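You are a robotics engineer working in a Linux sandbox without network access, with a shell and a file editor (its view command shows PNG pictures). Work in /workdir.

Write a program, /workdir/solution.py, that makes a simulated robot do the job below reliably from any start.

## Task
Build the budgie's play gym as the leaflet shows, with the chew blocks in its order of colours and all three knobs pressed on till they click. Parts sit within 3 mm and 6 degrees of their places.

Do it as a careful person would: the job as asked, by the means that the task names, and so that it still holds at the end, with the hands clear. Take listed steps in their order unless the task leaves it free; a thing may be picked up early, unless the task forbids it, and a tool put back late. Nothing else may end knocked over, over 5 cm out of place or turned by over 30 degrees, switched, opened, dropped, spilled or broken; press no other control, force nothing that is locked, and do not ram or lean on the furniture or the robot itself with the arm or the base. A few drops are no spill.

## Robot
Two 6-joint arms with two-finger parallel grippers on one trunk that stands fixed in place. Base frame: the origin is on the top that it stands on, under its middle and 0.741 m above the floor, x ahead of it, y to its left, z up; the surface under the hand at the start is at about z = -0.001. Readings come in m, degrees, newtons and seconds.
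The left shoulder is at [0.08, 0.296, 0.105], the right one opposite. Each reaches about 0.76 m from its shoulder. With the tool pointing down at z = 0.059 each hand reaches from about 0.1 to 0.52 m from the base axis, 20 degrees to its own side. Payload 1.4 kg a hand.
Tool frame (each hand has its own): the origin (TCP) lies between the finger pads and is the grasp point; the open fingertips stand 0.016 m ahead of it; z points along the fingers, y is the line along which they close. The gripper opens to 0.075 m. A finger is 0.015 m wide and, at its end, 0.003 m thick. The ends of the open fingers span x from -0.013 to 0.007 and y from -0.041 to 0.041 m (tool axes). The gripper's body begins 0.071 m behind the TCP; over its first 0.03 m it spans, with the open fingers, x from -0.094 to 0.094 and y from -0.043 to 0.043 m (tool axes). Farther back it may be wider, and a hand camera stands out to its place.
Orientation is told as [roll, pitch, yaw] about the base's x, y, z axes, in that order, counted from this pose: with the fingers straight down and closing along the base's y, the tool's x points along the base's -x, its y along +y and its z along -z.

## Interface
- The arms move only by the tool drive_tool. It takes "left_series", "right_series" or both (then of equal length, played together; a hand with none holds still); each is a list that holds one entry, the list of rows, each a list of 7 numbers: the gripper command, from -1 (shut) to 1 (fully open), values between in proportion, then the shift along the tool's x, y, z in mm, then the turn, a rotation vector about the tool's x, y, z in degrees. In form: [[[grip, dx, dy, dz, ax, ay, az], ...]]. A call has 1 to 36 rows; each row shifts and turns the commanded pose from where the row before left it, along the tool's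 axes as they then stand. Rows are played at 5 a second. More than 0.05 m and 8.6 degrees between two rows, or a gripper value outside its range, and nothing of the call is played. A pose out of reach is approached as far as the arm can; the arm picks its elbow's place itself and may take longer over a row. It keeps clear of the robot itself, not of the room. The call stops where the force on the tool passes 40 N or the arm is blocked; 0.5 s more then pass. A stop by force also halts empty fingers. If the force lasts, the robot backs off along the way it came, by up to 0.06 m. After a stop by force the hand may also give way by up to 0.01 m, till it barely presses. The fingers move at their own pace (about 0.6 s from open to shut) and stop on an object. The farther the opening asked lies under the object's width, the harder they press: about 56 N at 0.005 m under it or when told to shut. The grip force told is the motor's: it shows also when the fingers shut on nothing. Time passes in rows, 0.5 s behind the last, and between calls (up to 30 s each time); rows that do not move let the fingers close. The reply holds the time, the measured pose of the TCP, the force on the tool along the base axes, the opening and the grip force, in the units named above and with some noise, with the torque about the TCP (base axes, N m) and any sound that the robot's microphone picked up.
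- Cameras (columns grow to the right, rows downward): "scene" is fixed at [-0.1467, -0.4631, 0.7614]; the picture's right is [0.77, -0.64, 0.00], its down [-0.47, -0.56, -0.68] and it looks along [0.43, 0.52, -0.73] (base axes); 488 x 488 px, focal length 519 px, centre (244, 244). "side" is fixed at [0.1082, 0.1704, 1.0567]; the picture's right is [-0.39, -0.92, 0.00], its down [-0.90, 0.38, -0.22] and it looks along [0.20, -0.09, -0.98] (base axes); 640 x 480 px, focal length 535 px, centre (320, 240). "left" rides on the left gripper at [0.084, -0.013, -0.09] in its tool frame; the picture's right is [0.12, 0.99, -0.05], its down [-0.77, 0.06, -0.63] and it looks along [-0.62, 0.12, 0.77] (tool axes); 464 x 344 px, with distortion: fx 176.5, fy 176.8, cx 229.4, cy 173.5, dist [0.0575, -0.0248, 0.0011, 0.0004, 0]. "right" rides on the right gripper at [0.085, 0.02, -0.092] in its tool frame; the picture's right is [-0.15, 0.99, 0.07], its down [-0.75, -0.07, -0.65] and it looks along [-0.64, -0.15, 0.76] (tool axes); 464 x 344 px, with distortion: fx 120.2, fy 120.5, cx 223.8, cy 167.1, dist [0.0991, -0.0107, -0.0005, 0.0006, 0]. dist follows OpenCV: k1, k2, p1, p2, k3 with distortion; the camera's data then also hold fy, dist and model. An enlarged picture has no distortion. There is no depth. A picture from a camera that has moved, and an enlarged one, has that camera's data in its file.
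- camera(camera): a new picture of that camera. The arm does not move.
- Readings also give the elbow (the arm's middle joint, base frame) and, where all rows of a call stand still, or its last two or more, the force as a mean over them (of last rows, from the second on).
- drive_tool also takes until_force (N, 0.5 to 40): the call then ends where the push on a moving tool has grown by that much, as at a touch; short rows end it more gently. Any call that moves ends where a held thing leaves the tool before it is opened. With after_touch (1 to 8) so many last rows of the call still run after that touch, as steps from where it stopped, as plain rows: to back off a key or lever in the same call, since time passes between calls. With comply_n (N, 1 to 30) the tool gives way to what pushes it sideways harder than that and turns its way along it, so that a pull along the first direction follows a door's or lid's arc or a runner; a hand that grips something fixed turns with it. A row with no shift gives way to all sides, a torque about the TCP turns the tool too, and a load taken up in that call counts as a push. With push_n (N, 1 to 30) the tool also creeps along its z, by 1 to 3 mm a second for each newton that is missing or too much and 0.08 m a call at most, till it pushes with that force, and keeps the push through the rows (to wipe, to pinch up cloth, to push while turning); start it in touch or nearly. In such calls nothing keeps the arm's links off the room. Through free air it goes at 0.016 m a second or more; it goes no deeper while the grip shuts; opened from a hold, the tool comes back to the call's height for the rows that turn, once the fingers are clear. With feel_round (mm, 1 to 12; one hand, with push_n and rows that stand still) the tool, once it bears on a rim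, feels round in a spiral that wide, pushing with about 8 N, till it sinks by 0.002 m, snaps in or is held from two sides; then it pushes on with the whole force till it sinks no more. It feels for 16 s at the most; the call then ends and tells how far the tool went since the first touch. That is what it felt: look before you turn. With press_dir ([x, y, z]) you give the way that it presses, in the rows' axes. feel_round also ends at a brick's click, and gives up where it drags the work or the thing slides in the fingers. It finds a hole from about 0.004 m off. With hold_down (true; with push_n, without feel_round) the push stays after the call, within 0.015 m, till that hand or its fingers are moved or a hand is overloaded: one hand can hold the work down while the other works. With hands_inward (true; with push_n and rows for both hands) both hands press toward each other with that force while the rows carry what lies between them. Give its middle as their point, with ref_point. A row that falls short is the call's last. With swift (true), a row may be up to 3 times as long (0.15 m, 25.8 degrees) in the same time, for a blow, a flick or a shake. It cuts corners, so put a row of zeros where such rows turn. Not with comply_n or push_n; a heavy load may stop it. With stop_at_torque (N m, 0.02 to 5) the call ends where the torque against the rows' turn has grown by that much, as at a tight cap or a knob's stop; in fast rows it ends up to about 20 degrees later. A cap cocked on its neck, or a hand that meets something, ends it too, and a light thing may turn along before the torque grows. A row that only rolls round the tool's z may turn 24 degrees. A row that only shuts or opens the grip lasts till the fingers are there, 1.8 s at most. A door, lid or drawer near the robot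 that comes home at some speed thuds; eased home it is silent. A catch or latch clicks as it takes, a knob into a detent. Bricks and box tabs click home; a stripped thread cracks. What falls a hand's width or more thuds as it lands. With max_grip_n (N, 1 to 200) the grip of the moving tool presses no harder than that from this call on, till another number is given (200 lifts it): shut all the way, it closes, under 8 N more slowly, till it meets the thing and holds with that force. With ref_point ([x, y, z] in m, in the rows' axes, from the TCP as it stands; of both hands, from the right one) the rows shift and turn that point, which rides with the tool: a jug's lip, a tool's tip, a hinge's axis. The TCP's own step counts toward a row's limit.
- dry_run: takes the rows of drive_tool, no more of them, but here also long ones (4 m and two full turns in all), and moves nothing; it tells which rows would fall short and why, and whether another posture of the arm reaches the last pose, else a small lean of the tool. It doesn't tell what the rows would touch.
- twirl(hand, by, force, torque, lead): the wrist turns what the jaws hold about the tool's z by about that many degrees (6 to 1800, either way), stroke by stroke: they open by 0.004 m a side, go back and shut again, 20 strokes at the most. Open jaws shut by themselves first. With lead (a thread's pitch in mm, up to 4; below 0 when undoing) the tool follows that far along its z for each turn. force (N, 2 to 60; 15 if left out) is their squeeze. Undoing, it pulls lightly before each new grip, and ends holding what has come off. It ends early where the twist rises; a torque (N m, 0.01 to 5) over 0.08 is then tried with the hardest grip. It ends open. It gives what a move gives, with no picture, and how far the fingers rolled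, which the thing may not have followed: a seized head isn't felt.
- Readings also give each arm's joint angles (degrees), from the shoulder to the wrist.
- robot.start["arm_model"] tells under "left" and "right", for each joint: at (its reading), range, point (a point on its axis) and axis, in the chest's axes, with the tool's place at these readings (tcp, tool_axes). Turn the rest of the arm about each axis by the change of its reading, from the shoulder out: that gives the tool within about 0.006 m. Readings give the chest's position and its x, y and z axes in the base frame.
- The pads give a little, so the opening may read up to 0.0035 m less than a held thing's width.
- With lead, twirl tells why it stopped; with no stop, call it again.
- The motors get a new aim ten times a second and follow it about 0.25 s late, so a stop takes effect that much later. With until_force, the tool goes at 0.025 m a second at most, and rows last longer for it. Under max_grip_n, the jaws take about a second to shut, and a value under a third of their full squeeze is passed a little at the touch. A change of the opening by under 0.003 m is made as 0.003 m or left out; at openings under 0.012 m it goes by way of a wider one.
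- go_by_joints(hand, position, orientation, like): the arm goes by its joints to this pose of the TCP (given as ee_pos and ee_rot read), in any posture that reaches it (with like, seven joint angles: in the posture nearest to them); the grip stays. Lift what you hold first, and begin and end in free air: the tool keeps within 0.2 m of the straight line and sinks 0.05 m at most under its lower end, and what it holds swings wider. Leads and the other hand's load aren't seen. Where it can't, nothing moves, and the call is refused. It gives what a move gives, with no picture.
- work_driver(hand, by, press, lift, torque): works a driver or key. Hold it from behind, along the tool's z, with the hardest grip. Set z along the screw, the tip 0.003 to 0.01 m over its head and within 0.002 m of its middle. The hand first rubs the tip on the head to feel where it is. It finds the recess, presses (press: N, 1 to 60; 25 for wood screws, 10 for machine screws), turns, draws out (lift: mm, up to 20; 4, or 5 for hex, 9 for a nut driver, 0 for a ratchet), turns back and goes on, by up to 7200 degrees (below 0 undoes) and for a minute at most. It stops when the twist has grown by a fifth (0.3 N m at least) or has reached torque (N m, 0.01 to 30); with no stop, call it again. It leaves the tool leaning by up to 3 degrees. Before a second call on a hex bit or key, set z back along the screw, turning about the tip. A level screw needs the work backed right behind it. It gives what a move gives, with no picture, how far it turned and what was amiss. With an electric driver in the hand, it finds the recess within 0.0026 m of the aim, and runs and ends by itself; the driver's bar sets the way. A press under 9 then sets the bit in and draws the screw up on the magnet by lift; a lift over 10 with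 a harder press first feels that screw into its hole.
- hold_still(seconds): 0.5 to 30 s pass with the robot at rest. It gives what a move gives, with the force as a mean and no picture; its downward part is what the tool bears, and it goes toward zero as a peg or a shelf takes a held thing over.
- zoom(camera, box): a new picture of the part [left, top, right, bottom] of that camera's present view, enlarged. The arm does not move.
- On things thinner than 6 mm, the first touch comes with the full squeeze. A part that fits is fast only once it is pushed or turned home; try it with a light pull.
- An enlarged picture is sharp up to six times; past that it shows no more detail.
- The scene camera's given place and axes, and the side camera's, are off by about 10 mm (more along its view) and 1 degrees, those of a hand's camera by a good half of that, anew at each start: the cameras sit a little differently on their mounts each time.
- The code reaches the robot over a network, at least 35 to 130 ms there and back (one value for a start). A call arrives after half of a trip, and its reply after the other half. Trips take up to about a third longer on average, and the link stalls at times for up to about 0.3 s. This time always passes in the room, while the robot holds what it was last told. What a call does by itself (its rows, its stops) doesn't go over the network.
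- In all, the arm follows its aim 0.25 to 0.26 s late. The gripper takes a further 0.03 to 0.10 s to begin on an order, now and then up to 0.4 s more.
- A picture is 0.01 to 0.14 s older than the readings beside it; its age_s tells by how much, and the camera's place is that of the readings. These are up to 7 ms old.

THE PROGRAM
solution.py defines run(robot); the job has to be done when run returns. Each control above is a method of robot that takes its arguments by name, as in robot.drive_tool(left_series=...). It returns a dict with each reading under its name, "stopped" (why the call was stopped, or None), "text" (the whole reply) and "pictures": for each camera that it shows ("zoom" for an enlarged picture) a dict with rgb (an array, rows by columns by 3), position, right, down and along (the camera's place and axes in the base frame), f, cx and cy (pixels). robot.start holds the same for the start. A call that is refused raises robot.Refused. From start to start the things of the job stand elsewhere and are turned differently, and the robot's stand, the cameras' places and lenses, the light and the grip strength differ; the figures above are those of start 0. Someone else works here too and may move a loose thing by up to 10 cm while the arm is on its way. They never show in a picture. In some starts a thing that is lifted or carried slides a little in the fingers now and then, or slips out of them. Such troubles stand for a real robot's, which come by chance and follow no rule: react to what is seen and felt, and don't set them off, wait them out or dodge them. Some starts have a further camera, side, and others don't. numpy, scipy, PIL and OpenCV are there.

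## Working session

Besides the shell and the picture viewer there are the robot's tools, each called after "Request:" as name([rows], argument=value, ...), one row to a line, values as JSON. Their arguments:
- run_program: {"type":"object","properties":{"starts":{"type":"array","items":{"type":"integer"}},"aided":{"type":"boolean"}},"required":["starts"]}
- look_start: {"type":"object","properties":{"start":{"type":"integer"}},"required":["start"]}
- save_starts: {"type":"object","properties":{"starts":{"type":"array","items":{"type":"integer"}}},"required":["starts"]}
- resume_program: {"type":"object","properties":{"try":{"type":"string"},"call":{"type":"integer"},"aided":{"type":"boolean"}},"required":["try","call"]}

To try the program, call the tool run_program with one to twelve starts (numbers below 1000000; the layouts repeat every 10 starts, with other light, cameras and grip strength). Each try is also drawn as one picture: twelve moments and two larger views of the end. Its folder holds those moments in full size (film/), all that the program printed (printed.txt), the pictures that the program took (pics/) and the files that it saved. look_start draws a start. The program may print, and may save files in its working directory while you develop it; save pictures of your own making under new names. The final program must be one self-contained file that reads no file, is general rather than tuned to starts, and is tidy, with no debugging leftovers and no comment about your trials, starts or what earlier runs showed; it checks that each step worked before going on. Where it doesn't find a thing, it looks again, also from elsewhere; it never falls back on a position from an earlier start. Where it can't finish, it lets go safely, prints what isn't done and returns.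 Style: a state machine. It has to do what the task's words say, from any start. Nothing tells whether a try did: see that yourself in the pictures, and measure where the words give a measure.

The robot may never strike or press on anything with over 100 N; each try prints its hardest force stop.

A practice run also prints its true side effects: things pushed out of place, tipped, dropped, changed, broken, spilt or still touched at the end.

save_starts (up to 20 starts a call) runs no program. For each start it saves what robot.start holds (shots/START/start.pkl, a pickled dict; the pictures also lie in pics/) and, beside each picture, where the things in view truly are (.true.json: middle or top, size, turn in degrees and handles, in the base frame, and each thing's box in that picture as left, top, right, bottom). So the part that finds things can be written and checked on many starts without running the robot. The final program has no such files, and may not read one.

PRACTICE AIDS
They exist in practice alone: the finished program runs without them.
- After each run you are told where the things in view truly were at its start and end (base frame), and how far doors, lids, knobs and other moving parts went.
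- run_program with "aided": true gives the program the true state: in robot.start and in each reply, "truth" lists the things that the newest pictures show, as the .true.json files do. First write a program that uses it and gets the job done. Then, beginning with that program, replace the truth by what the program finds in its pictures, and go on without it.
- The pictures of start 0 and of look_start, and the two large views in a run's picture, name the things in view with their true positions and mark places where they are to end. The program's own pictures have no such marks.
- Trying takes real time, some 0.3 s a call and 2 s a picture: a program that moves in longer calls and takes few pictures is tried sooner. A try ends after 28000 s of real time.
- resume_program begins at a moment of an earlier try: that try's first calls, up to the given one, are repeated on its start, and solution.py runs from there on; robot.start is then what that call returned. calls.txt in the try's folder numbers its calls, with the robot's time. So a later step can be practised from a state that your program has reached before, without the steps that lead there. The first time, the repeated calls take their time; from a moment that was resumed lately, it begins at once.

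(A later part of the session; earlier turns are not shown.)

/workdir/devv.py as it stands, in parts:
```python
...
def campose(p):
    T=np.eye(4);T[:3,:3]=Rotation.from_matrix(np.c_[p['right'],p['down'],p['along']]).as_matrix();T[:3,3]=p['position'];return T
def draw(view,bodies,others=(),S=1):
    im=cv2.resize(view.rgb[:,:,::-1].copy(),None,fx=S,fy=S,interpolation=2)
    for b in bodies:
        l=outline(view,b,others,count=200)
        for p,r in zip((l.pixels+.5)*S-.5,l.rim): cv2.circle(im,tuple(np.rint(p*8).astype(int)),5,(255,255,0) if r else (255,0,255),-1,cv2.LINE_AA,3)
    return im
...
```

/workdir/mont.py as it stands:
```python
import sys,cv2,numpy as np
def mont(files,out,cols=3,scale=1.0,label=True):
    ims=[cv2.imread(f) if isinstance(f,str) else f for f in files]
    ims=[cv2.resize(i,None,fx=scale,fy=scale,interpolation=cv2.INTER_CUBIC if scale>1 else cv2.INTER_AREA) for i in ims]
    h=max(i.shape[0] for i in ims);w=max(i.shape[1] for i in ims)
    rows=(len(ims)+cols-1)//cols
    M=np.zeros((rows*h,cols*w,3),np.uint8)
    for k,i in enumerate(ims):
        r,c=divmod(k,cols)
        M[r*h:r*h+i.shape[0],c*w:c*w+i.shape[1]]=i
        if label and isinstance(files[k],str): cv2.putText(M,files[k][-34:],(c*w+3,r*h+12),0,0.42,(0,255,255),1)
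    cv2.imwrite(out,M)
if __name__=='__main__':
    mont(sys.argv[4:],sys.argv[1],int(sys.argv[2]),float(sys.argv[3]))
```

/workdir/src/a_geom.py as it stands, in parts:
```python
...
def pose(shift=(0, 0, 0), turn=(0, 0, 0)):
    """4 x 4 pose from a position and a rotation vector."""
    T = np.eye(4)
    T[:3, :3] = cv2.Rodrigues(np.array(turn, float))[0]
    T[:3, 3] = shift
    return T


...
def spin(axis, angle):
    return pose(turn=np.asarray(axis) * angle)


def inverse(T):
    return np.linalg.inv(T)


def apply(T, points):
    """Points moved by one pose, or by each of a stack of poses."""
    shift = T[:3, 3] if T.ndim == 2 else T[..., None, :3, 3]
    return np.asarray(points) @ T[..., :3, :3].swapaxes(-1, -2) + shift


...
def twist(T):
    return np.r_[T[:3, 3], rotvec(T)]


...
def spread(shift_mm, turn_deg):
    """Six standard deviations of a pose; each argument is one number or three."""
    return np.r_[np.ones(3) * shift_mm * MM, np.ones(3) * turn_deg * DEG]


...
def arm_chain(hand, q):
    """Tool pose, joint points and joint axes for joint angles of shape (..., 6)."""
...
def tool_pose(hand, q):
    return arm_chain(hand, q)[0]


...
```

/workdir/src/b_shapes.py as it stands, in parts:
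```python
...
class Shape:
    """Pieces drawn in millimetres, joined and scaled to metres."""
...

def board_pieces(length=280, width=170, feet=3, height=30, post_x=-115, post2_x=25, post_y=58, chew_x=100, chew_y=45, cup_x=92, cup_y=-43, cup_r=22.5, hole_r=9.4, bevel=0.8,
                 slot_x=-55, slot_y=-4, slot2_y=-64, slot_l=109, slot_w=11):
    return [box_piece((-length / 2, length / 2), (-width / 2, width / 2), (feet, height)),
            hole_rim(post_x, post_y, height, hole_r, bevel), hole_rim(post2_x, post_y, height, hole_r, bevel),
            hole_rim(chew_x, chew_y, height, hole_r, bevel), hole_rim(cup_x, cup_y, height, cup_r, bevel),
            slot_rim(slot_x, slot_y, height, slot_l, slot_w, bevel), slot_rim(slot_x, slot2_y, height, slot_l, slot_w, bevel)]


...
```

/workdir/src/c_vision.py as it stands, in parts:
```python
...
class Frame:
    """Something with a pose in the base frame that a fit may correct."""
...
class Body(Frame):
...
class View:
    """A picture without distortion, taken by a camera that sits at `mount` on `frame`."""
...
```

View /workdir/start0/pics/000_scene.png

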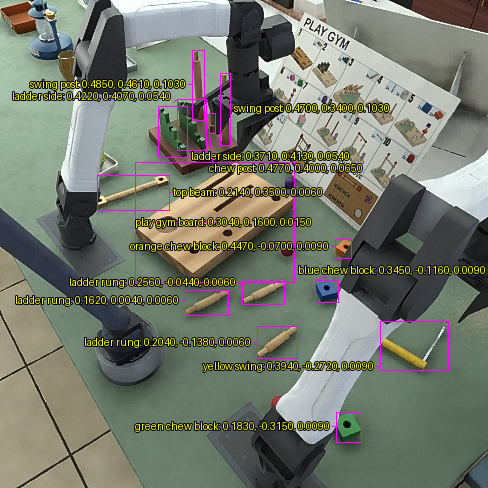

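View /workdir/start0/pics/000_side.png

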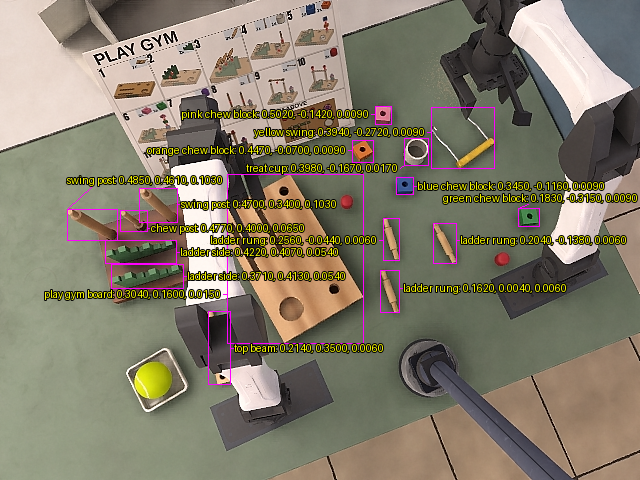

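```bash
cd /workdir && cat t1.py t2.py t3.py; cat o1 o2; ls runs/003_start3 runs/006_start2 runs/005_start3; cat shots/0/pics/*side*.true.json | head -c 5000
```

```text
exec(open('devv.py').read())
import sys
s=0.9455;res={}
for run in (2,12,22):
    st,by,o=pickle.load(open(f'runs/006_start{run}/out.pkl','rb'))
    t=by['play gym board']
    board=Body('board',Shape(board_pieces(),s),pose([*t['centre'][:2],-0.001],Z*t['yaw']*DEG),'wood')
    ims=[]
    for i,x in enumerate(o):
        if 'board' not in x['name'] or (run!=2 and x['cam']=='right'): continue
        t0=time.time()
        T0=campose(x['zoom'])
        if 'q' in x: H=tool_pose(x['cam'],x['q']);sg=spread(6,3)
        else: H=T0;sg=spread(10,1)
        F=Frame(H);v=View(x['zoom'],F,inverse(H)@T0)
        c=search([(v,board)],F,[H],sg)
        t1=time.time()
        fit=Fit([(v,board)],[Link(F,sg*3,mean=H)],stages=(.3,.1,.05,.02,0,0))
        if i%6==0 or fit.share(board)<.6: print(run,x['cam'],'%.2f %.2f'%(c,fit.share(board)),twist(inverse(H)@F.T)/spread(1,1),'%.2f %.2f'%(t1-t0,time.time()-t1))
        res[run,i]=(x['cam'],H,F.T,v.mount,fit.share(board),x.get('q'),x.get('qc'))
        ims.append(draw(v,[board]))
    if run==2: mont(ims[:2]+ims[2::7][:6],'v/a.png',4)
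pickle.dump(res,open('boardfits.pkl','wb'))
exec(open('devv.py').read())
import sys
s=0.9455;res=pickle.load(open('boardfits2.pkl','rb'))
gam=float(sys.argv[1])
for cams in (('scene','side'),('left','right')):
  items=[]
  for run in (2,12,22):
    st,by,o=pickle.load(open(f'runs/006_start{run}/out.pkl','rb'))
    t=by['play gym board']
    board=Body('board',Shape(board_pieces(),s),pose([*t['centre'][:2],-0.001],Z*t['yaw']*DEG),'wood');board.fn=board_pieces
    for (r,i),(cam,H,T,mount,sh,q,qc) in res.items():
        if r!=run or sh<.5 or cam not in cams or (cam in HANDS and i%3): continue
        F=Frame(T);v=View(o[i]['zoom'],F,mount)
        items.append(([(v,board)],[Link(F,spread(40,9),mean=H)],()))
  names=[k for k in inspect.signature(board_pieces).parameters if k not in('length','height')]
  print(gam,cams);fitparams(board_pieces,s,items,names,iters=7)
exec(open('devv.py').read())
s=0.9455;res=pickle.load(open('boardfits2.pkl','rb'))
out={}
for run in (2,12,22):
    st,by,o=pickle.load(open(f'runs/006_start{run}/out.pkl','rb'))
    t=by['play gym board']
    board=Body('board',Shape(board_pieces(hole_r=9.2,slot_w=10.5,cup_r=22.3,slot_l=108.8),s),pose([*t['centre'][:2],-0.001],Z*t['yaw']*DEG),'wood')
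    for (r,i),(cam,H,T,mount,sh,q,qc) in res.items():
        if r!=run or cam not in HANDS: continue
        F=Frame(T);v=View(o[i]['zoom'],F,mount)
        fit=Fit([(v,board)],[Link(F,spread(40,9),mean=H)],stages=(.05,.02,.01,0,0))
        if fit.share(board)>.8: out.setdefault((run,cam),[]).append((q,qc,H@mount,v.T,mount,fit.covariance))
pickle.dump(out,open('kin.pkl','wb'))
for k,L in out.items():
    print(k,len(L),np.sqrt(np.diag(L[0][5]))/spread(1,1))
    E=np.array([twist(inverse(C@inverse(m))@(T@inverse(m)))/spread(1,1) for q,qc,C,T,m,c in L]);print(E.mean(0),E.std(0))
1.0 ('scene', 'side')
board_pieces share 0.94 min 0.89 n 6 width=169.64(0.17), feet=3.01(0.28), post_x=-115.10(0.21), post2_x=24.96(0.22), post_y=58.00(0.16), chew_x=99.96(0.22), chew_y=45.09(0.22), cup_x=91.96(0.17), cup_y=-42.90(0.16), cup_r=22.40(0.10), hole_r=9.23(0.08), bevel=0.93(0.18), slot_x=-55.10(0.23), slot_y=-3.89(0.09), slot2_y=-63.87(0.11), slot_l=108.86(0.41), slot_w=10.76(0.10)
1.0 ('left', 'right')
board_pieces share 0.92 min 0.85 n 28 width=169.81(0.15), feet=2.84(0.06), post_x=-115.20(0.16), post2_x=24.89(0.20), post_y=57.98(0.15), chew_x=100.04(0.18), chew_y=45.09(0.19), cup_x=92.03(0.12), cup_y=-42.93(0.11), cup_r=22.23(0.07), hole_r=9.12(0.07), bevel=0.66(0.05), slot_x=-55.12(0.13), slot_y=-4.03(0.08), slot2_y=-64.00(0.08), slot_l=108.86(0.24), slot_w=10.52(0.06)
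(2, 'left') 20 [0.34 0.58 0.82 0.14 0.11 0.07]
[  8.11   3.82 -11.93  -2.17  -0.49   0.68] [4.04 3.17 2.38 1.11 1.45 0.56]
(2, 'right') 22 [0.39 0.62 0.5  0.13 0.12 0.09]
[  1.57  -0.9  -10.76   0.36   0.22   0.88] [1.97 1.79 0.54 0.63 0.3  0.24]
(12, 'left') 22 [0.45 0.87 0.49 0.2  0.12 0.07]
[ 1.61 -2.76  0.23 -2.15 -0.37  1.44] [3.77 2.94 2.76 1.06 1.75 0.55]
(22, 'left') 21 [0.29 0.46 0.73 0.13 0.1  0.07]
[-0.28  1.76  9.43 -3.03 -0.14  0.18] [4.26 2.44 2.03 1.09 1.33 0.52]
runs/003_start3:
board.png
calls.txt
cup.png
cup2.png
film
film.png
knob.png
l.png
l0.png
l180_130.png
l180_40.png
l180_90.png
l250_130.png
l250_40.png
l250_90.png
l320_130.png
l320_40.png
l320_90.png
pics
printed.txt
r.png
rack.png
rack2.png
rung.png
solution.py
swing.png
swing2.png

runs/005_start3:
calls.txt
film
film.png
out.pkl
pics
printed.txt
solution.py

runs/006_start2:
calls.txt
film
film.png
out.pkl
pics
printed.txt
solution.py
{"time_s": 0.0, "things": [{"name": "play gym board", "centre": [0.304, 0.16, 0.015], "size": [0.285, 0.173, 0.031], "yaw": -174.0, "tilt": 0, "foot_top_z": [-0.001, 0.03], "box": [227, 174, 363, 343]}, {"name": "swing post", "centre": [0.485, 0.461, 0.103], "size": [0.018, 0.018, 0.196], "yaw": -79.0, "tilt": 0, "foot_top_z": [0.006, 0.201], "box": [67, 209, 117, 240]}, {"name": "swing post", "centre": [0.47, 0.34, 0.103], "size": [0.018, 0.018, 0.196], "yaw": 99.0, "tilt": 0, "foot_top_z": [0.006, 0.201], "box": [139, 188, 177, 222]}, {"name": "top beam", "centre": [0.214, 0.35, 0.006], "size": [0.167, 0.024, 0.012], "yaw": 170.0, "tilt": 0, "foot_top_z": [-0.001, 0.012], "box": [208, 311, 230, 384]}, {"name": "yellow swing", "centre": [0.394, -0.272, 0.009], "size": [0.092, 0.024, 0.106], "yaw": -78.0, "tilt": 86, "foot_top_z": [-0.006, 0.025], "box": [431, 107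, 494, 168]}, {"name": "ladder side", "centre": [0.422, 0.407, 0.054], "size": [0.11, 0.01, 0.086], "yaw": 83.0, "tilt": 0, "foot_top_z": [0.012, 0.097], "box": [105, 240, 176, 263]}, {"name": "ladder side", "centre": [0.371, 0.413, 0.054], "size": [0.11, 0.01, 0.086], "yaw": 83.0, "tilt": 0, "foot_top_z": [0.012, 0.097], "box": [111, 264, 183, 288]}, {"name": "ladder rung", "centre": [0.162, 0.004, 0.006], "size": [0.014, 0.014, 0.086], "yaw": -96.0, "tilt": 90, "foot_top_z": [-0.002, 0.015], "box": [380, 270, 399, 312]}, {"name": "ladder rung", "centre": [0.256, -0.044, 0.006], "size": [0.014, 0.014, 0.086], "yaw": -99.0, "tilt": 90, "foot_top_z": [-0.002, 0.015], "box": [383, 218, 399, 260]}, {"name": "ladder rung", "centre": [0.204, -0.138, 0.006], "size": [0.014, 0.014, 0.086], "yaw": -90.0, "tilt": 90, "foot_top_z": [-0.002, 0.015], "box": [433, 223, 456, 263]}, {"name": "chew post", "centre": [0.477, 0.4, 0.065], "size": [0.018, 0.018, 0.119], "yaw": -113.0, "tilt": 0, "foot_top_z": [0.006, 0.124], "box": [120, 210, 147, 231]}, {"name": "orange chew block", "centre": [0.447, -0.07, 0.009], "size": [0.031, 0.031, 0.018], "yaw": -83.0, "tilt": 0, "foot_top_z": [-0.001, 0.018], "box": [352, 140, 373, 162]}, {"name": "blue chew block", "centre": [0.345, -0.116, 0.009], "size": [0.031, 0.031, 0.018], "yaw": -23.0, "tilt": 0, "foot_top_z": [-0.001, 0.018], "box": [396, 177, 413, 194]}, {"name": "green chew block", "centre": [0.183, -0.315, 0.009], "size": [0.031, 0.031, 0.018], "yaw": 71.0, "tilt": 0, "foot_top_z": [-0.001, 0.018], "box": [518, 208, 539, 226]}, {"name": "pink chew block", "centre": [0.502, -0.142, 0.009], "size": [0.031, 0.031, 0.018], "yaw": -118.0, "tilt": 0, "foot_top_z": [-0.001, 0.018], "box": [375, 106, 391, 124]}, {"name": "treat cup", "centre":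 [0.398, -0.167, 0.017], "size": [0.045, 0.045, 0.035], "yaw": -155.0, "tilt": 0, "foot_top_z": [-0.001, 0.034], "box": [404, 138, 428, 165]}]}
```

```bash
cd /workdir && cd runs/003_start3 && python ../../mont.py ../../v/a.png 3 0.8 l180_40.png l250_40.png l320_40.png l180_90.png l250_90.png l320_90.png l180_130.png l250_130.png l320_130.png && cd /workdir && cat > t4.py <<'E'
exec(open('devv.py').read())
st,by,o=pickle.load(open(f'runs/006_start2/out.pkl','rb'))
for i,x in enumerate(o):
    if 'board' not in x['name']: print(i,x['cam'],x['name'],end=' | ')
for run in (12,22):
    print()
    st,by,o2=pickle.load(open(f'runs/006_start{run}/out.pkl','rb'))
    for i,x in enumerate(o2):
        if 'board' not in x['name']: print(i,x['cam'],x['name'],end=' | ')
ims=[cv2.putText(cv2.resize(x['zoom']['rgb'][:,:,::-1].copy(),(300,225)),str(i),(3,15),0,.6,(0,255,255),2) for i,x in enumerate(o) if 'board' not in x['name']]
print(len(ims),by.keys())
mont(ims,'v/b.png',7)
E
python t4.py
```

```text
1 scene swing post | 2 scene top beam | 3 scene yellow swing | 4 scene ladder side | 5 scene ladder rung | 6 scene chew post | 7 scene blue chew block | 8 scene orange chew block | 9 scene green chew block | 10 scene pink chew block | 11 scene treat cup | 12 scene red knob | 13 scene purple knob | 15 side swing post | 16 side top beam | 17 side yellow swing | 18 side ladder side | 19 side ladder rung | 20 side chew post | 21 side blue chew block | 22 side orange chew block | 23 side green chew block | 24 side pink chew block | 25 side treat cup | 26 side red knob | 27 side purple knob | 50 left top beam | 51 left top beam | 52 left top beam | 53 left top beam | 54 left ladder side | 55 left ladder side | 56 left ladder side | 57 left ladder side | 58 left swing post | 59 left swing post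 | 60 left swing post | 61 left chew post | 62 left chew post | 63 left chew post | 64 left purple knob | 65 left purple knob | 66 left purple knob | 89 right ladder rung | 90 right ladder rung | 91 right ladder rung | 92 right green chew block | 93 right green chew block | 94 right green chew block | 95 right treat cup | 96 right treat cup | 97 right treat cup | 98 right yellow swing | 99 right yellow swing | 100 right yellow swing | 101 right yellow swing | 102 right yellow swing | 103 right red knob | 104 right red knob | 105 right red knob | 
1 scene swing post | 2 scene top beam | 3 scene yellow swing | 4 scene ladder side | 5 scene ladder rung | 6 scene chew post | 7 scene blue chew block | 8 scene orange chew block | 9 scene green chew block | 10 scene pink chew block | 11 scene treat cup | 12 scene red knob | 13 scene purple knob | 15 side swing post | 16 side top beam | 17 side yellow swing | 18 side ladder side | 19 side ladder rung | 20 side chew post | 21 side blue chew block | 22 side orange chew block | 23 side green chew block | 24 side pink chew block | 25 side treat cup | 26 side red knob | 27 side purple knob | 50 left top beam | 51 left top beam | 52 left top beam | 53 left top beam | 54 left ladder side | 55 left ladder side | 56 left ladder side | 57 left ladder side | 58 left swing post | 59 left swing post | 60 left swing post | 61 left chew post | 62 left chew post | 63 left chew post | 64 left purple knob | 65 left purple knob | 66 left purple knob | 89 right ladder rung | 90 right ladder rung | 91 right ladder rung | 92 right green chew block | 93 right green chew block | 94 right green chew block | 95 right treat cup | 96 right treat cup | 97 right treat cup | 98 right yellow swing | 99 right yellow swing | 100 right yellow swing | 101 right yellow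 swing | 102 right yellow swing | 103 right red knob | 104 right red knob | 105 right red knob | 
1 scene swing post | 2 scene top beam | 3 scene yellow swing | 4 scene ladder side | 5 scene ladder rung | 6 scene chew post | 7 scene blue chew block | 8 scene orange chew block | 9 scene green chew block | 10 scene pink chew block | 11 scene treat cup | 12 scene red knob | 13 scene purple knob | 15 side swing post | 16 side top beam | 17 side yellow swing | 18 side ladder side | 19 side ladder rung | 20 side chew post | 21 side blue chew block | 22 side orange chew block | 23 side green chew block | 24 side pink chew block | 25 side treat cup | 26 side red knob | 27 side purple knob | 50 left top beam | 51 left top beam | 52 left top beam | 53 left top beam | 54 left ladder side | 55 left ladder side | 56 left ladder side | 57 left ladder side | 58 left swing post | 59 left swing post | 60 left swing post | 61 left chew post | 62 left chew post | 63 left chew post | 64 left purple knob | 65 left purple knob | 66 left purple knob | 89 right ladder rung | 90 right ladder rung | 91 right ladder rung | 92 right green chew block | 93 right green chew block | 94 right green chew block | 95 right treat cup | 96 right treat cup | 97 right treat cup | 98 right yellow swing | 99 right yellow swing | 100 right yellow swing | 101 right yellow swing | 102 right yellow swing | 103 right red knob | 104 right red knob | 105 right red knob | 60 dict_keys(['play gym board', 'swing post', 'top beam', 'yellow swing', 'ladder side', 'ladder rung', 'chew post', 'blue chew block', 'orange chew block', 'green chew block', 'pink chew block', 'treat cup', 'red knob', 'purple knob'])
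```

View /workdir/v/a.png

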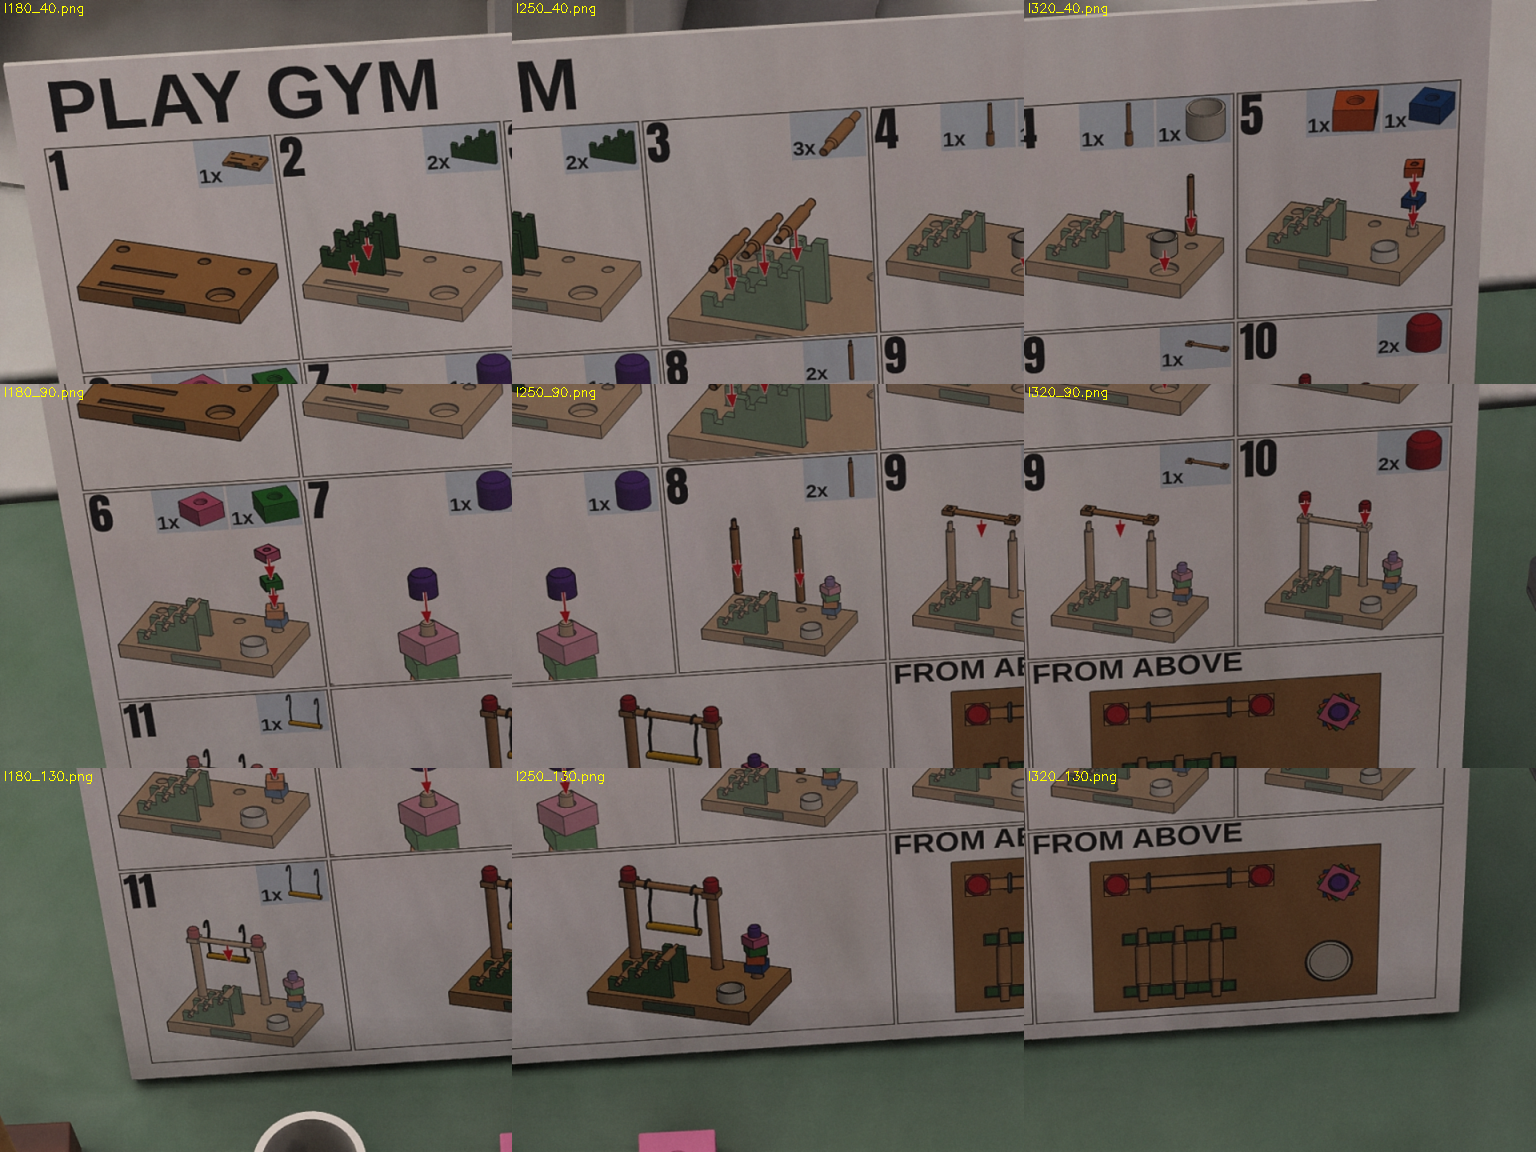

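View /workdir/v/b.png

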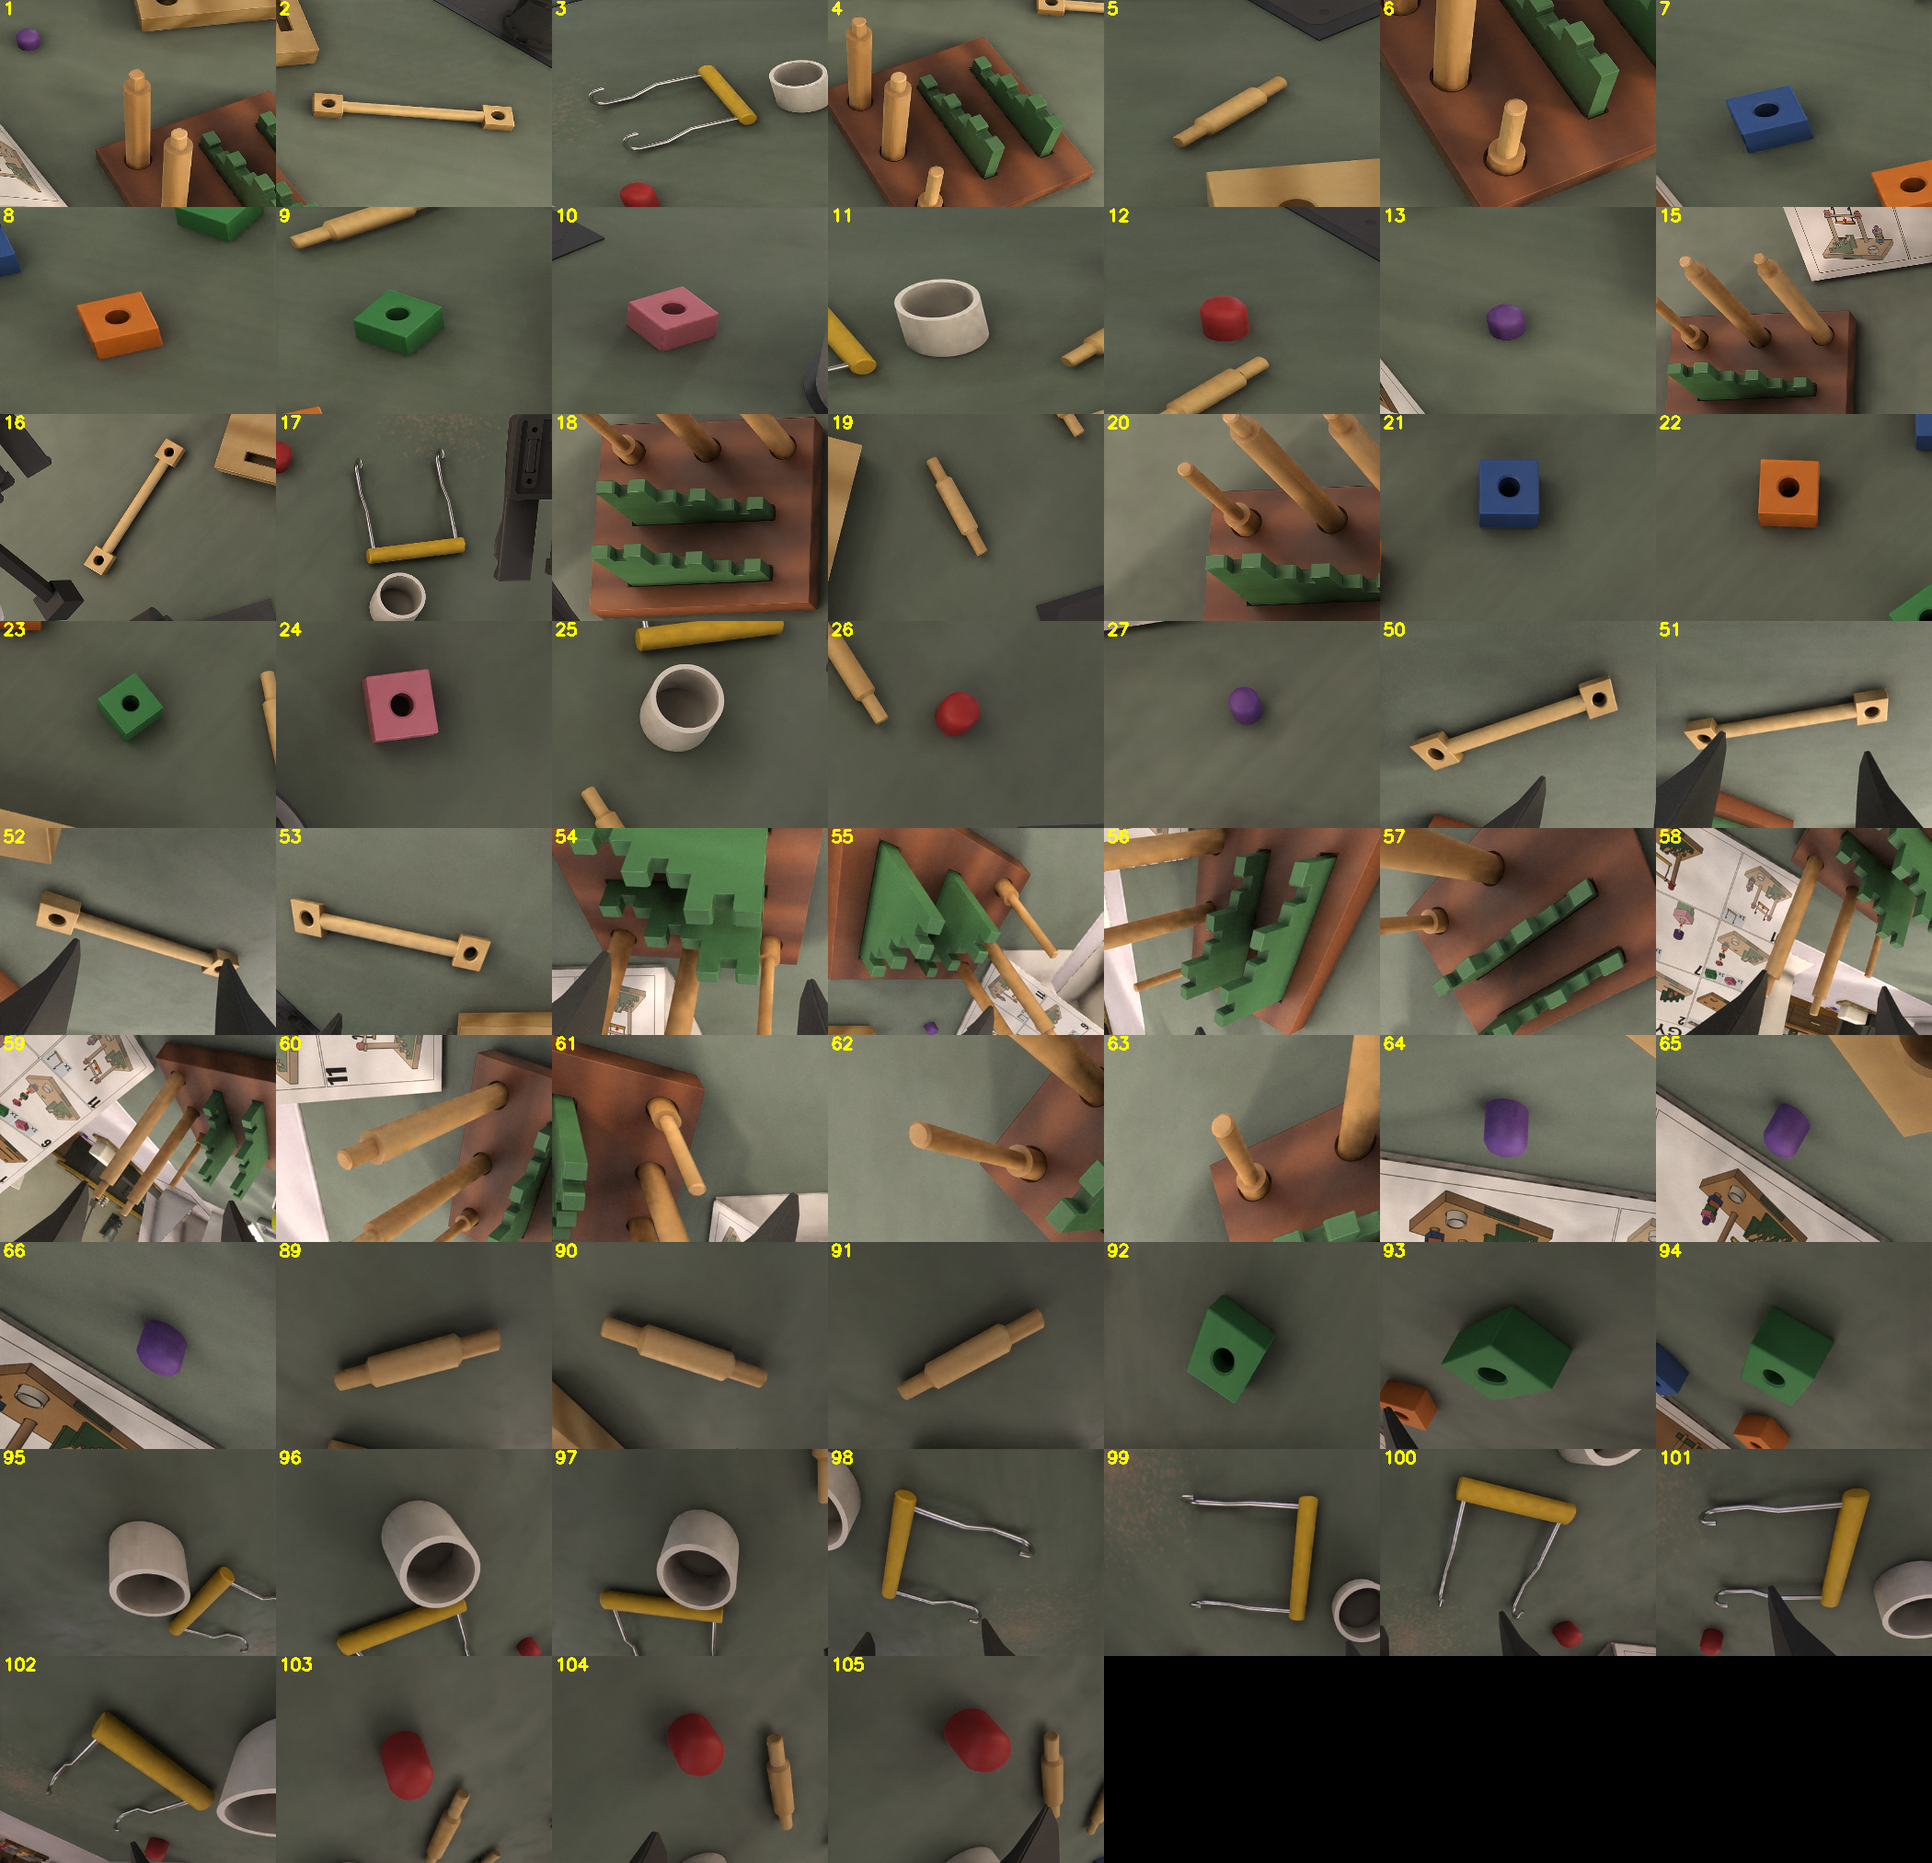

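```bash
cd /workdir && cat > t5.py <<'E'
exec(open('devv.py').read())
K=pickle.load(open('kin.pkl','rb'))
def grav(h,q):
    T,P,A=arm_chain(h,q)
    # masses: (position, mass, first joint index not carrying)
    ms=[((P[1]+P[2])/2,1.2,2),((P[2]+P[3])/2,0.9,3),(P[4],0.45,4),(P[4]+0.03*T[:3,2],0.4,5),(apply(T,np.array([-0.03,0,-0.08])),0.65,6)]
    tau=np.zeros(6)
    for p,m,n in ms:
        for j in range(n): tau[j]+=A[j]@np.cross(p-P[j],-9.81*m*Z)
    return tau
def fit(key,terms,show=False):
    h=key[1];L=K[key]
    taus=np.array([grav(h,x[0]) for x in L]);dq=np.array([x[1]-x[0] for x in L])
    mv=np.sign(np.diff(np.array([L[0][0]]+[x[0] for x in L]),axis=0))
    sizes=dict(mount=spread(8,1),off=np.ones(6)*2*DEG,base=spread(3,.5),flex=np.ones(6)*1*DEG,play=np.ones(6)*DEG,lag=np.ones(6)*.5,gain=np.ones(6)*.03,move=np.ones(6)*DEG,sin=np.ones(12)*DEG,link=np.tile(spread(1,.3),6))
    def res(x,raw=False):
        p={};i=0
        for t in sizes:
            n=len(sizes[t])
            if t in terms: p[t]=x[i:i+n]*sizes[t];i+=n
            else: p[t]=np.zeros(n)
        R=[];W=[]
        for (q,qc,C,Tt,m,cov),tau,d,v in zip(L,taus,dq,mv):
            qq=q+p['off']+p['flex']*tau+p['play']*np.tanh(tau/0.03)+p['lag']*d+p['gain']*(q-[0,.5,1.5,1,0,0])+p['move']*v+p['sin'][:6]*np.sin(q)+p['sin'][6:]*np.cos(q)
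            T=pose(p['base'][:3],p['base'][3:])@tool_pose(h,qq)@m@pose(p['mount'][:3],p['mount'][3:])
            e=twist(inverse(Tt@inverse(m))@T@inverse(m));R.append(e/spread(1,1))
            W.append(np.linalg.solve(np.linalg.cholesky(cov+np.diag(spread(.2,.05)**2)),e))
        if raw: return np.array(R),p
        return np.r_[np.concatenate(W),x]
    n=sum(len(sizes[t]) for t in terms)
    r=least_squares(res,np.zeros(n),loss='soft_l1',f_scale=3)
    R,p=res(r.x,True)
    print(key,terms[3:],'cost %.0f'%r.cost,R.std(0))
    if show:
        for t in terms: print('   ',t,p[t]/(spread(1,1) if t in('mount','base') else DEG if t not in('lag','gain') else 1))
    return R,taus,dq
if __name__=='__main__':
  for key in K:
    b=['mount','off','base']
    for ex in ([],['flex'],['play'],['lag'],['gain'],['move'],['flex','play'],['flex','play','move'],['flex','play','lag'],['flex','play','gain']):
        fit(key,b+ex,ex==['flex','play'])
E
python t5.py
```

```text
(2, 'left') [] cost 122 [0.54 0.42 0.71 0.13 0.07 0.18]
(2, 'left') ['flex'] cost 97 [0.43 0.38 0.57 0.13 0.05 0.13]
(2, 'left') ['play'] cost 112 [0.51 0.41 0.68 0.12 0.07 0.16]
(2, 'left') ['lag'] cost 67 [0.3  0.4  0.49 0.08 0.07 0.11]
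(2, 'left') ['gain'] cost 99 [0.42 0.43 0.64 0.11 0.07 0.14]
(2, 'left') ['move'] cost 79 [0.36 0.45 0.6  0.09 0.06 0.12]
(2, 'left') ['flex', 'play'] cost 93 [0.42 0.39 0.57 0.12 0.05 0.12]
    mount [  8.02  -0.23 -10.94  -0.22   0.06  -0.23]
    off [-0.69  0.25  0.25 -2.86 -0.37 -0.29]
    base [-6.92 -3.14  2.48 -0.05 -0.93  0.75]
    flex [ 0.    0.04  0.03  0.38  1.15 -0.18]
    play [ 0.    0.06  0.06  0.04  0.97 -0.12]
(2, 'left') ['flex', 'play', 'move'] cost 56 [0.28 0.35 0.52 0.09 0.04 0.06]
(2, 'left') ['flex', 'play', 'lag'] cost 45 [0.22 0.28 0.43 0.06 0.04 0.07]
(2, 'left') ['flex', 'play', 'gain'] cost 81 [0.42 0.34 0.53 0.11 0.04 0.11]
(2, 'right') [] cost 186 [0.7  0.43 0.51 0.09 0.08 0.22]
(2, 'right') ['flex'] cost 145 [0.66 0.36 0.46 0.1  0.09 0.15]
(2, 'right') ['play'] cost 165 [0.73 0.42 0.48 0.1  0.1  0.18]
(2, 'right') ['lag'] cost 74 [0.38 0.38 0.47 0.06 0.07 0.13]
(2, 'right') ['gain'] cost 134 [0.64 0.47 0.49 0.09 0.12 0.16]
(2, 'right') ['move'] cost 88 [0.53 0.33 0.47 0.07 0.07 0.13]
(2, 'right') ['flex', 'play'] cost 143 [0.66 0.37 0.47 0.1  0.09 0.15]
    mount [-0.69  5.62 -8.63 -0.22 -0.5  -0.05]
    off [-0.07 -0.16 -0.07  0.85  0.11  0.66]
    base [ 3.39 -1.96 -2.71 -0.07 -0.4   0.41]
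    flex [ 0.    0.05  0.    0.31 -0.11  0.61]
    play [-0.   -0.04 -0.02  0.02  0.04  0.12]
(2, 'right') ['flex', 'play', 'move'] cost 53 [0.4  0.26 0.38 0.05 0.07 0.07]
(2, 'right') ['flex', 'play', 'lag'] cost 55 [0.38 0.33 0.37 0.05 0.07 0.08]
(2, 'right') ['flex', 'play', 'gain'] cost 121 [0.57 0.39 0.52 0.08 0.11 0.13]
(12, 'left') [] cost 145 [0.5  0.43 0.61 0.15 0.11 0.18]
(12, 'left') ['flex'] cost 112 [0.43 0.34 0.45 0.13 0.08 0.13]
(12, 'left') ['play'] cost 138 [0.47 0.38 0.59 0.14 0.1  0.15]
(12, 'left') ['lag'] cost 97 [0.39 0.38 0.49 0.12 0.11 0.14]
(12, 'left') ['gain'] cost 112 [0.43 0.46 0.57 0.14 0.11 0.11]
(12, 'left') ['move'] cost 74 [0.35 0.33 0.57 0.09 0.1  0.1 ]
(12, 'left') ['flex', 'play'] cost 107 [0.43 0.31 0.44 0.12 0.07 0.12]
    mount [ 0.68 -3.35  0.49 -0.6   0.04 -0.07]
    off [-0.74  0.04  0.27 -2.85 -0.6   0.08]
    base [-6.75 -3.38  1.12 -0.02 -0.84  0.72]
    flex [ 0.    0.07  0.04  0.57  0.87 -0.12]
    play [ 0.    0.01  0.07 -0.02  0.86 -0.17]
(12, 'left') ['flex', 'play', 'move'] cost 46 [0.23 0.24 0.42 0.07 0.06 0.05]
(12, 'left') ['flex', 'play', 'lag'] cost 68 [0.32 0.28 0.37 0.09 0.07 0.1 ]
(12, 'left') ['flex', 'play', 'gain'] cost 97 [0.42 0.33 0.45 0.11 0.07 0.11]
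(22, 'left') [] cost 127 [0.42 0.5  0.43 0.13 0.08 0.2 ]
(22, 'left') ['flex'] cost 100 [0.37 0.4  0.4  0.11 0.05 0.15]
(22, 'left') ['play'] cost 119 [0.41 0.48 0.42 0.11 0.08 0.17]
(22, 'left') ['lag'] cost 75 [0.3  0.42 0.43 0.09 0.08 0.13]
(22, 'left') ['gain'] cost 101 [0.36 0.49 0.38 0.1  0.08 0.15]
(22, 'left') ['move'] cost 89 [0.39 0.44 0.38 0.09 0.08 0.16]
(22, 'left') ['flex', 'play'] cost 96 [0.37 0.4  0.39 0.1  0.05 0.14]
    mount [ 3.36 -7.32 10.69 -0.24  0.69  0.14]
    off [-0.68  0.13 -0.46 -2.44 -1.08 -0.55]
    base [-7.45 -3.32  0.79 -0.04 -0.76  0.8 ]
    flex [ 0.    0.05  0.13  0.33  1.22 -0.09]
    play [ 0.    0.03 -0.11  0.01  0.23 -0.15]
(22, 'left') ['flex', 'play', 'move'] cost 62 [0.31 0.32 0.34 0.08 0.05 0.11]
(22, 'left') ['flex', 'play', 'lag'] cost 51 [0.24 0.34 0.34 0.07 0.05 0.09]
(22, 'left') ['flex', 'play', 'gain'] cost 88 [0.35 0.39 0.39 0.09 0.05 0.12]
```

```bash
cd /workdir && sed -i 's/cup_r=22.5, hole_r=9.4, bevel=0.8/cup_r=22.35, hole_r=9.25, bevel=0.8/; s/slot_l=109, slot_w=11/slot_l=108.8, slot_w=10.6/' src/b_shapes.py && python - <<'E'
s=open('/workdir/t5.py').read()
s=s.replace("    return R,taus,dq","""    def model(q,m):
        tau=grav(h,q);qq=q+p['off']+p['flex']*tau+p['play']*np.tanh(tau/0.03)
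        return pose(p['base'][:3],p['base'][3:])@tool_pose(h,qq),p['mount']
    return model""")
open('/workdir/t5.py','w').write(s)
E
cat > t6.py <<'E'
exec(open('devv.py').read())
st,by,o=pickle.load(open(f'runs/006_start2/out.pkl','rb'))
x=o[54]
print({k:v for k,v in x['wide'].items() if k!='rgb'})
print({k:v for k,v in x['zoom'].items() if k!='rgb'})
for i in (30,40,54,60):
    x=o[i];print(twist(inverse(tool_pose(x['cam'],x['q']))@campose(x['zoom']))/spread(1,1),twist(inverse(tool_pose(x['cam'],x['q']))@campose(x['wide']))/spread(1,1))
print(by)
print(st.keys())
print(x['r'].keys())
print(x['r']['text'])
E
python t6.py
```

```text
{'position': array([0.31, 0.39, 0.2 ]), 'right': array([ 0.3 ,  0.94, -0.14]), 'down': array([ 0.55, -0.05,  0.84]), 'along': array([ 0.78, -0.33, -0.53]), 'f': 177.3, 'cx': 233.7, 'cy': 170.3, 'fy': 177.8, 'dist': array([ 0.05, -0.02, -0.  , -0.  ,  0.  ]), 'model': 'radial', 'age_s': 0.041}
{'position': array([0.31, 0.39, 0.2 ]), 'right': array([ 0.3 ,  0.94, -0.14]), 'down': array([ 0.55, -0.05,  0.84]), 'along': array([ 0.78, -0.33, -0.53]), 'f': 629.1, 'cx': 293.0, 'cy': 290.0, 'age_s': 0.025}
[ 77.78 -11.3  -92.9  -31.5  -28.7   77.61] [ 77.78 -11.3  -92.9  -31.5  -28.7   77.59]
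[ 77.91 -11.53 -92.96 -31.61 -28.55  77.57] [ 77.91 -11.53 -92.96 -31.61 -28.55  77.57]
[ 78.12 -11.21 -93.04 -31.57 -28.65  77.63] [ 78.12 -11.21 -93.04 -31.56 -28.65  77.62]
[ 77.78 -11.49 -92.7  -31.6  -28.6   77.54] [ 77.78 -11.49 -92.7  -31.61 -28.61  77.54]
{'play gym board': {'name': 'play gym board', 'centre': [0.247, 0.053, 0.013], 'size': [0.265, 0.161, 0.028], 'yaw': -121.0, 'tilt': 0, 'foot_top_z': [-0.001, 0.027]}, 'swing post': {'name': 'swing post', 'centre': [0.487, 0.243, 0.096], 'size': [0.017, 0.017, 0.181], 'yaw': 108.0, 'tilt': 0, 'foot_top_z': [0.005, 0.186]}, 'top beam': {'name': 'top beam', 'centre': [0.236, 0.301, 0.005], 'size': [0.155, 0.023, 0.011], 'yaw': 133.0, 'tilt': 0, 'foot_top_z': [-0.001, 0.01]}, 'yellow swing': {'name': 'yellow swing', 'centre': [0.403, -0.354, 0.008], 'size': [0.085, 0.022, 0.098], 'yaw': -99.0, 'tilt': 86, 'foot_top_z': [-0.006, 0.023]}, 'ladder side': {'name': 'ladder side', 'centre': [0.451, 0.311, 0.05], 'size': [0.102, 0.009, 0.079], 'yaw': 76.0, 'tilt': 0, 'foot_top_z': [0.01, 0.09]}, 'ladder rung': {'name': 'ladder rung', 'centre': [0.188, -0.157, 0.006], 'size': [0.013, 0.013, 0.079], 'yaw': -80.0, 'tilt': 90, 'foot_top_z': [-0.002, 0.013]}, 'chew post': {'name': 'chew post', 'centre': [0.516, 0.353, 0.06], 'size': [0.017, 0.017, 0.11], 'yaw': 151.0, 'tilt': 0, 'foot_top_z': [0.005, 0.115]}, 'blue chew block': {'name': 'blue chew block', 'centre': [0.447, -0.146, 0.008], 'size': [0.028, 0.028, 0.017], 'yaw': -107.0, 'tilt': 0, 'foot_top_z': [-0.001, 0.016]}, 'orange chew block': {'name': 'orange chew block', 'centre': [0.43, -0.061, 0.008], 'size': [0.028, 0.028, 0.017], 'yaw': 71.0, 'tilt': 0, 'foot_top_z': [-0.001, 0.016]}, 'green chew block': {'name': 'green chew block', 'centre': [0.346, -0.106, 0.008], 'size':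 [0.028, 0.028, 0.017], 'yaw': 110.0, 'tilt': 0, 'foot_top_z': [-0.001, 0.016]}, 'pink chew block': {'name': 'pink chew block', 'centre': [0.05, -0.109, 0.008], 'size': [0.028, 0.028, 0.017], 'yaw': -100.0, 'tilt': 0, 'foot_top_z': [-0.001, 0.016]}, 'treat cup': {'name': 'treat cup', 'centre': [0.318, -0.311, 0.015], 'size': [0.042, 0.042, 0.032], 'yaw': -110.0, 'tilt': 0, 'foot_top_z': [-0.001, 0.031]}, 'red knob': {'name': 'red knob', 'centre': [0.205, -0.305, 0.01], 'size': [0.035, 0.035, 0.025], 'yaw': 0, 'tilt': 0}, 'purple knob': {'name': 'purple knob', 'centre': [0.465, 0.08, 0.01], 'size': [0.035, 0.035, 0.025], 'yaw': 0, 'tilt': 0}}
dict_keys(['stopped', 'text', 'clock', 'left_ee_pos', 'left_ee_rot', 'left_contact_force', 'left_moment', 'left_width', 'left_grip_force', 'left_joint angles', 'left_elbow', 'right_ee_pos', 'right_ee_rot', 'right_contact_force', 'right_moment', 'right_width', 'right_grip_force', 'right_joint angles', 'right_elbow', 'chest position', 'chest axes', 'truth', 'pictures', 'arm_model'])
dict_keys(['left_ee_pos', 'left_ee_rot', 'left_contact_force', 'left_mean force', 'left_moment', 'left_width', 'left_grip_force', 'left_joint angles', 'left_elbow', "left joints allow a turn about the tool's z of"])Traceback (most recent call last):
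  File "/workdir/t6.py", line 11, in <module>
    print(x['r']['text'])
          ~~~~~~^^^^^^^^
KeyError: 'text'
```

```bash
cd /workdir && cat > t7.py <<'E'
__name__='x'
exec(open('t5.py').read())
res=pickle.load(open('boardfits2.pkl','rb'))
out={}
for run in (2,12,22):
    st,by,o=pickle.load(open(f'runs/006_start{run}/out.pkl','rb'))
    M={h:fit((run,h),['mount','off','base','flex','play']) for h in HANDS if (run,h) in K}
    fx={v[0]:v[2] for (r,i),v in res.items() if r==run and v[0] not in HANDS}
    for i,x in enumerate(o):
        c=x['cam']
        if c in fx: T=fx[c]
        elif c in M and (run==2 or i<53):
            m=inverse(tool_pose(c,x['q']))@campose(x['zoom']);H,d=M[c](x['q'],m);T=H@m@pose(d[:3],d[3:])
        else: continue
        out[run,i]=(c,x['name'],x['zoom'],T)
pickle.dump((out,st['truth']),open('views.pkl','wb'))
E
python t7.py; cat > t8.py <<'E'
exec(open('devv.py').read())
import sys
V,truth=pickle.load(open('views.pkl','rb'));s=.9455
def T0(t,kind):
    c=np.array(t['centre']);yaw=t['yaw']*DEG
    if kind=='rung': return pose(c,Z*yaw)@spin(X,np.pi/2)
    if kind in('block','beam'): return pose(c,Z*yaw)
    if kind=='swing': return pose(c,Z*yaw)@spin(X,-86*DEG)@pose([0,0,-.045*s])
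    return pose([*c[:2],t['foot_top_z'][0]],Z*yaw)
def body(kind,T,col,**P):
    fn=globals()[kind+'_pieces'];b=Body(kind,Shape(fn(**P),s),T,col,0.001);b.fn=fn;return b
def views(names,runs=(2,12,22)):
    return [(k,View(p,Frame(T))) for k,(c,n,p,T) in V.items() if any(x in n for x in names) and k[0] in runs]
def tr(n): return [t for t in truth if n in t['name']]
if __name__=='__main__':
    ims=[]
    for n,kind,col in(('rung','rung','wood'),('green chew','block','green'),('beam','beam','wood'),('cup','cup','white'),('yellow swing','swing',None),('ladder side','side','green'),('swing post','post','wood'),('chew post','chew','wood')):
        B=[body(kind,T0(t,kind),col) for t in tr(n)]
        for k,v in views([n],(2,))[:4]: ims.append(draw(v,B,B)[:480,:500])
    mont(ims,'v/a.png',8,.5)
E
python t8.py
```

```text
(2, 'left') ['flex', 'play'] cost 93 [0.42 0.39 0.57 0.12 0.05 0.12]
(2, 'right') ['flex', 'play'] cost 143 [0.66 0.37 0.47 0.1  0.09 0.15]
(12, 'left') ['flex', 'play'] cost 107 [0.43 0.31 0.44 0.12 0.07 0.12]
(22, 'left') ['flex', 'play'] cost 96 [0.37 0.4  0.39 0.1  0.05 0.14]
```

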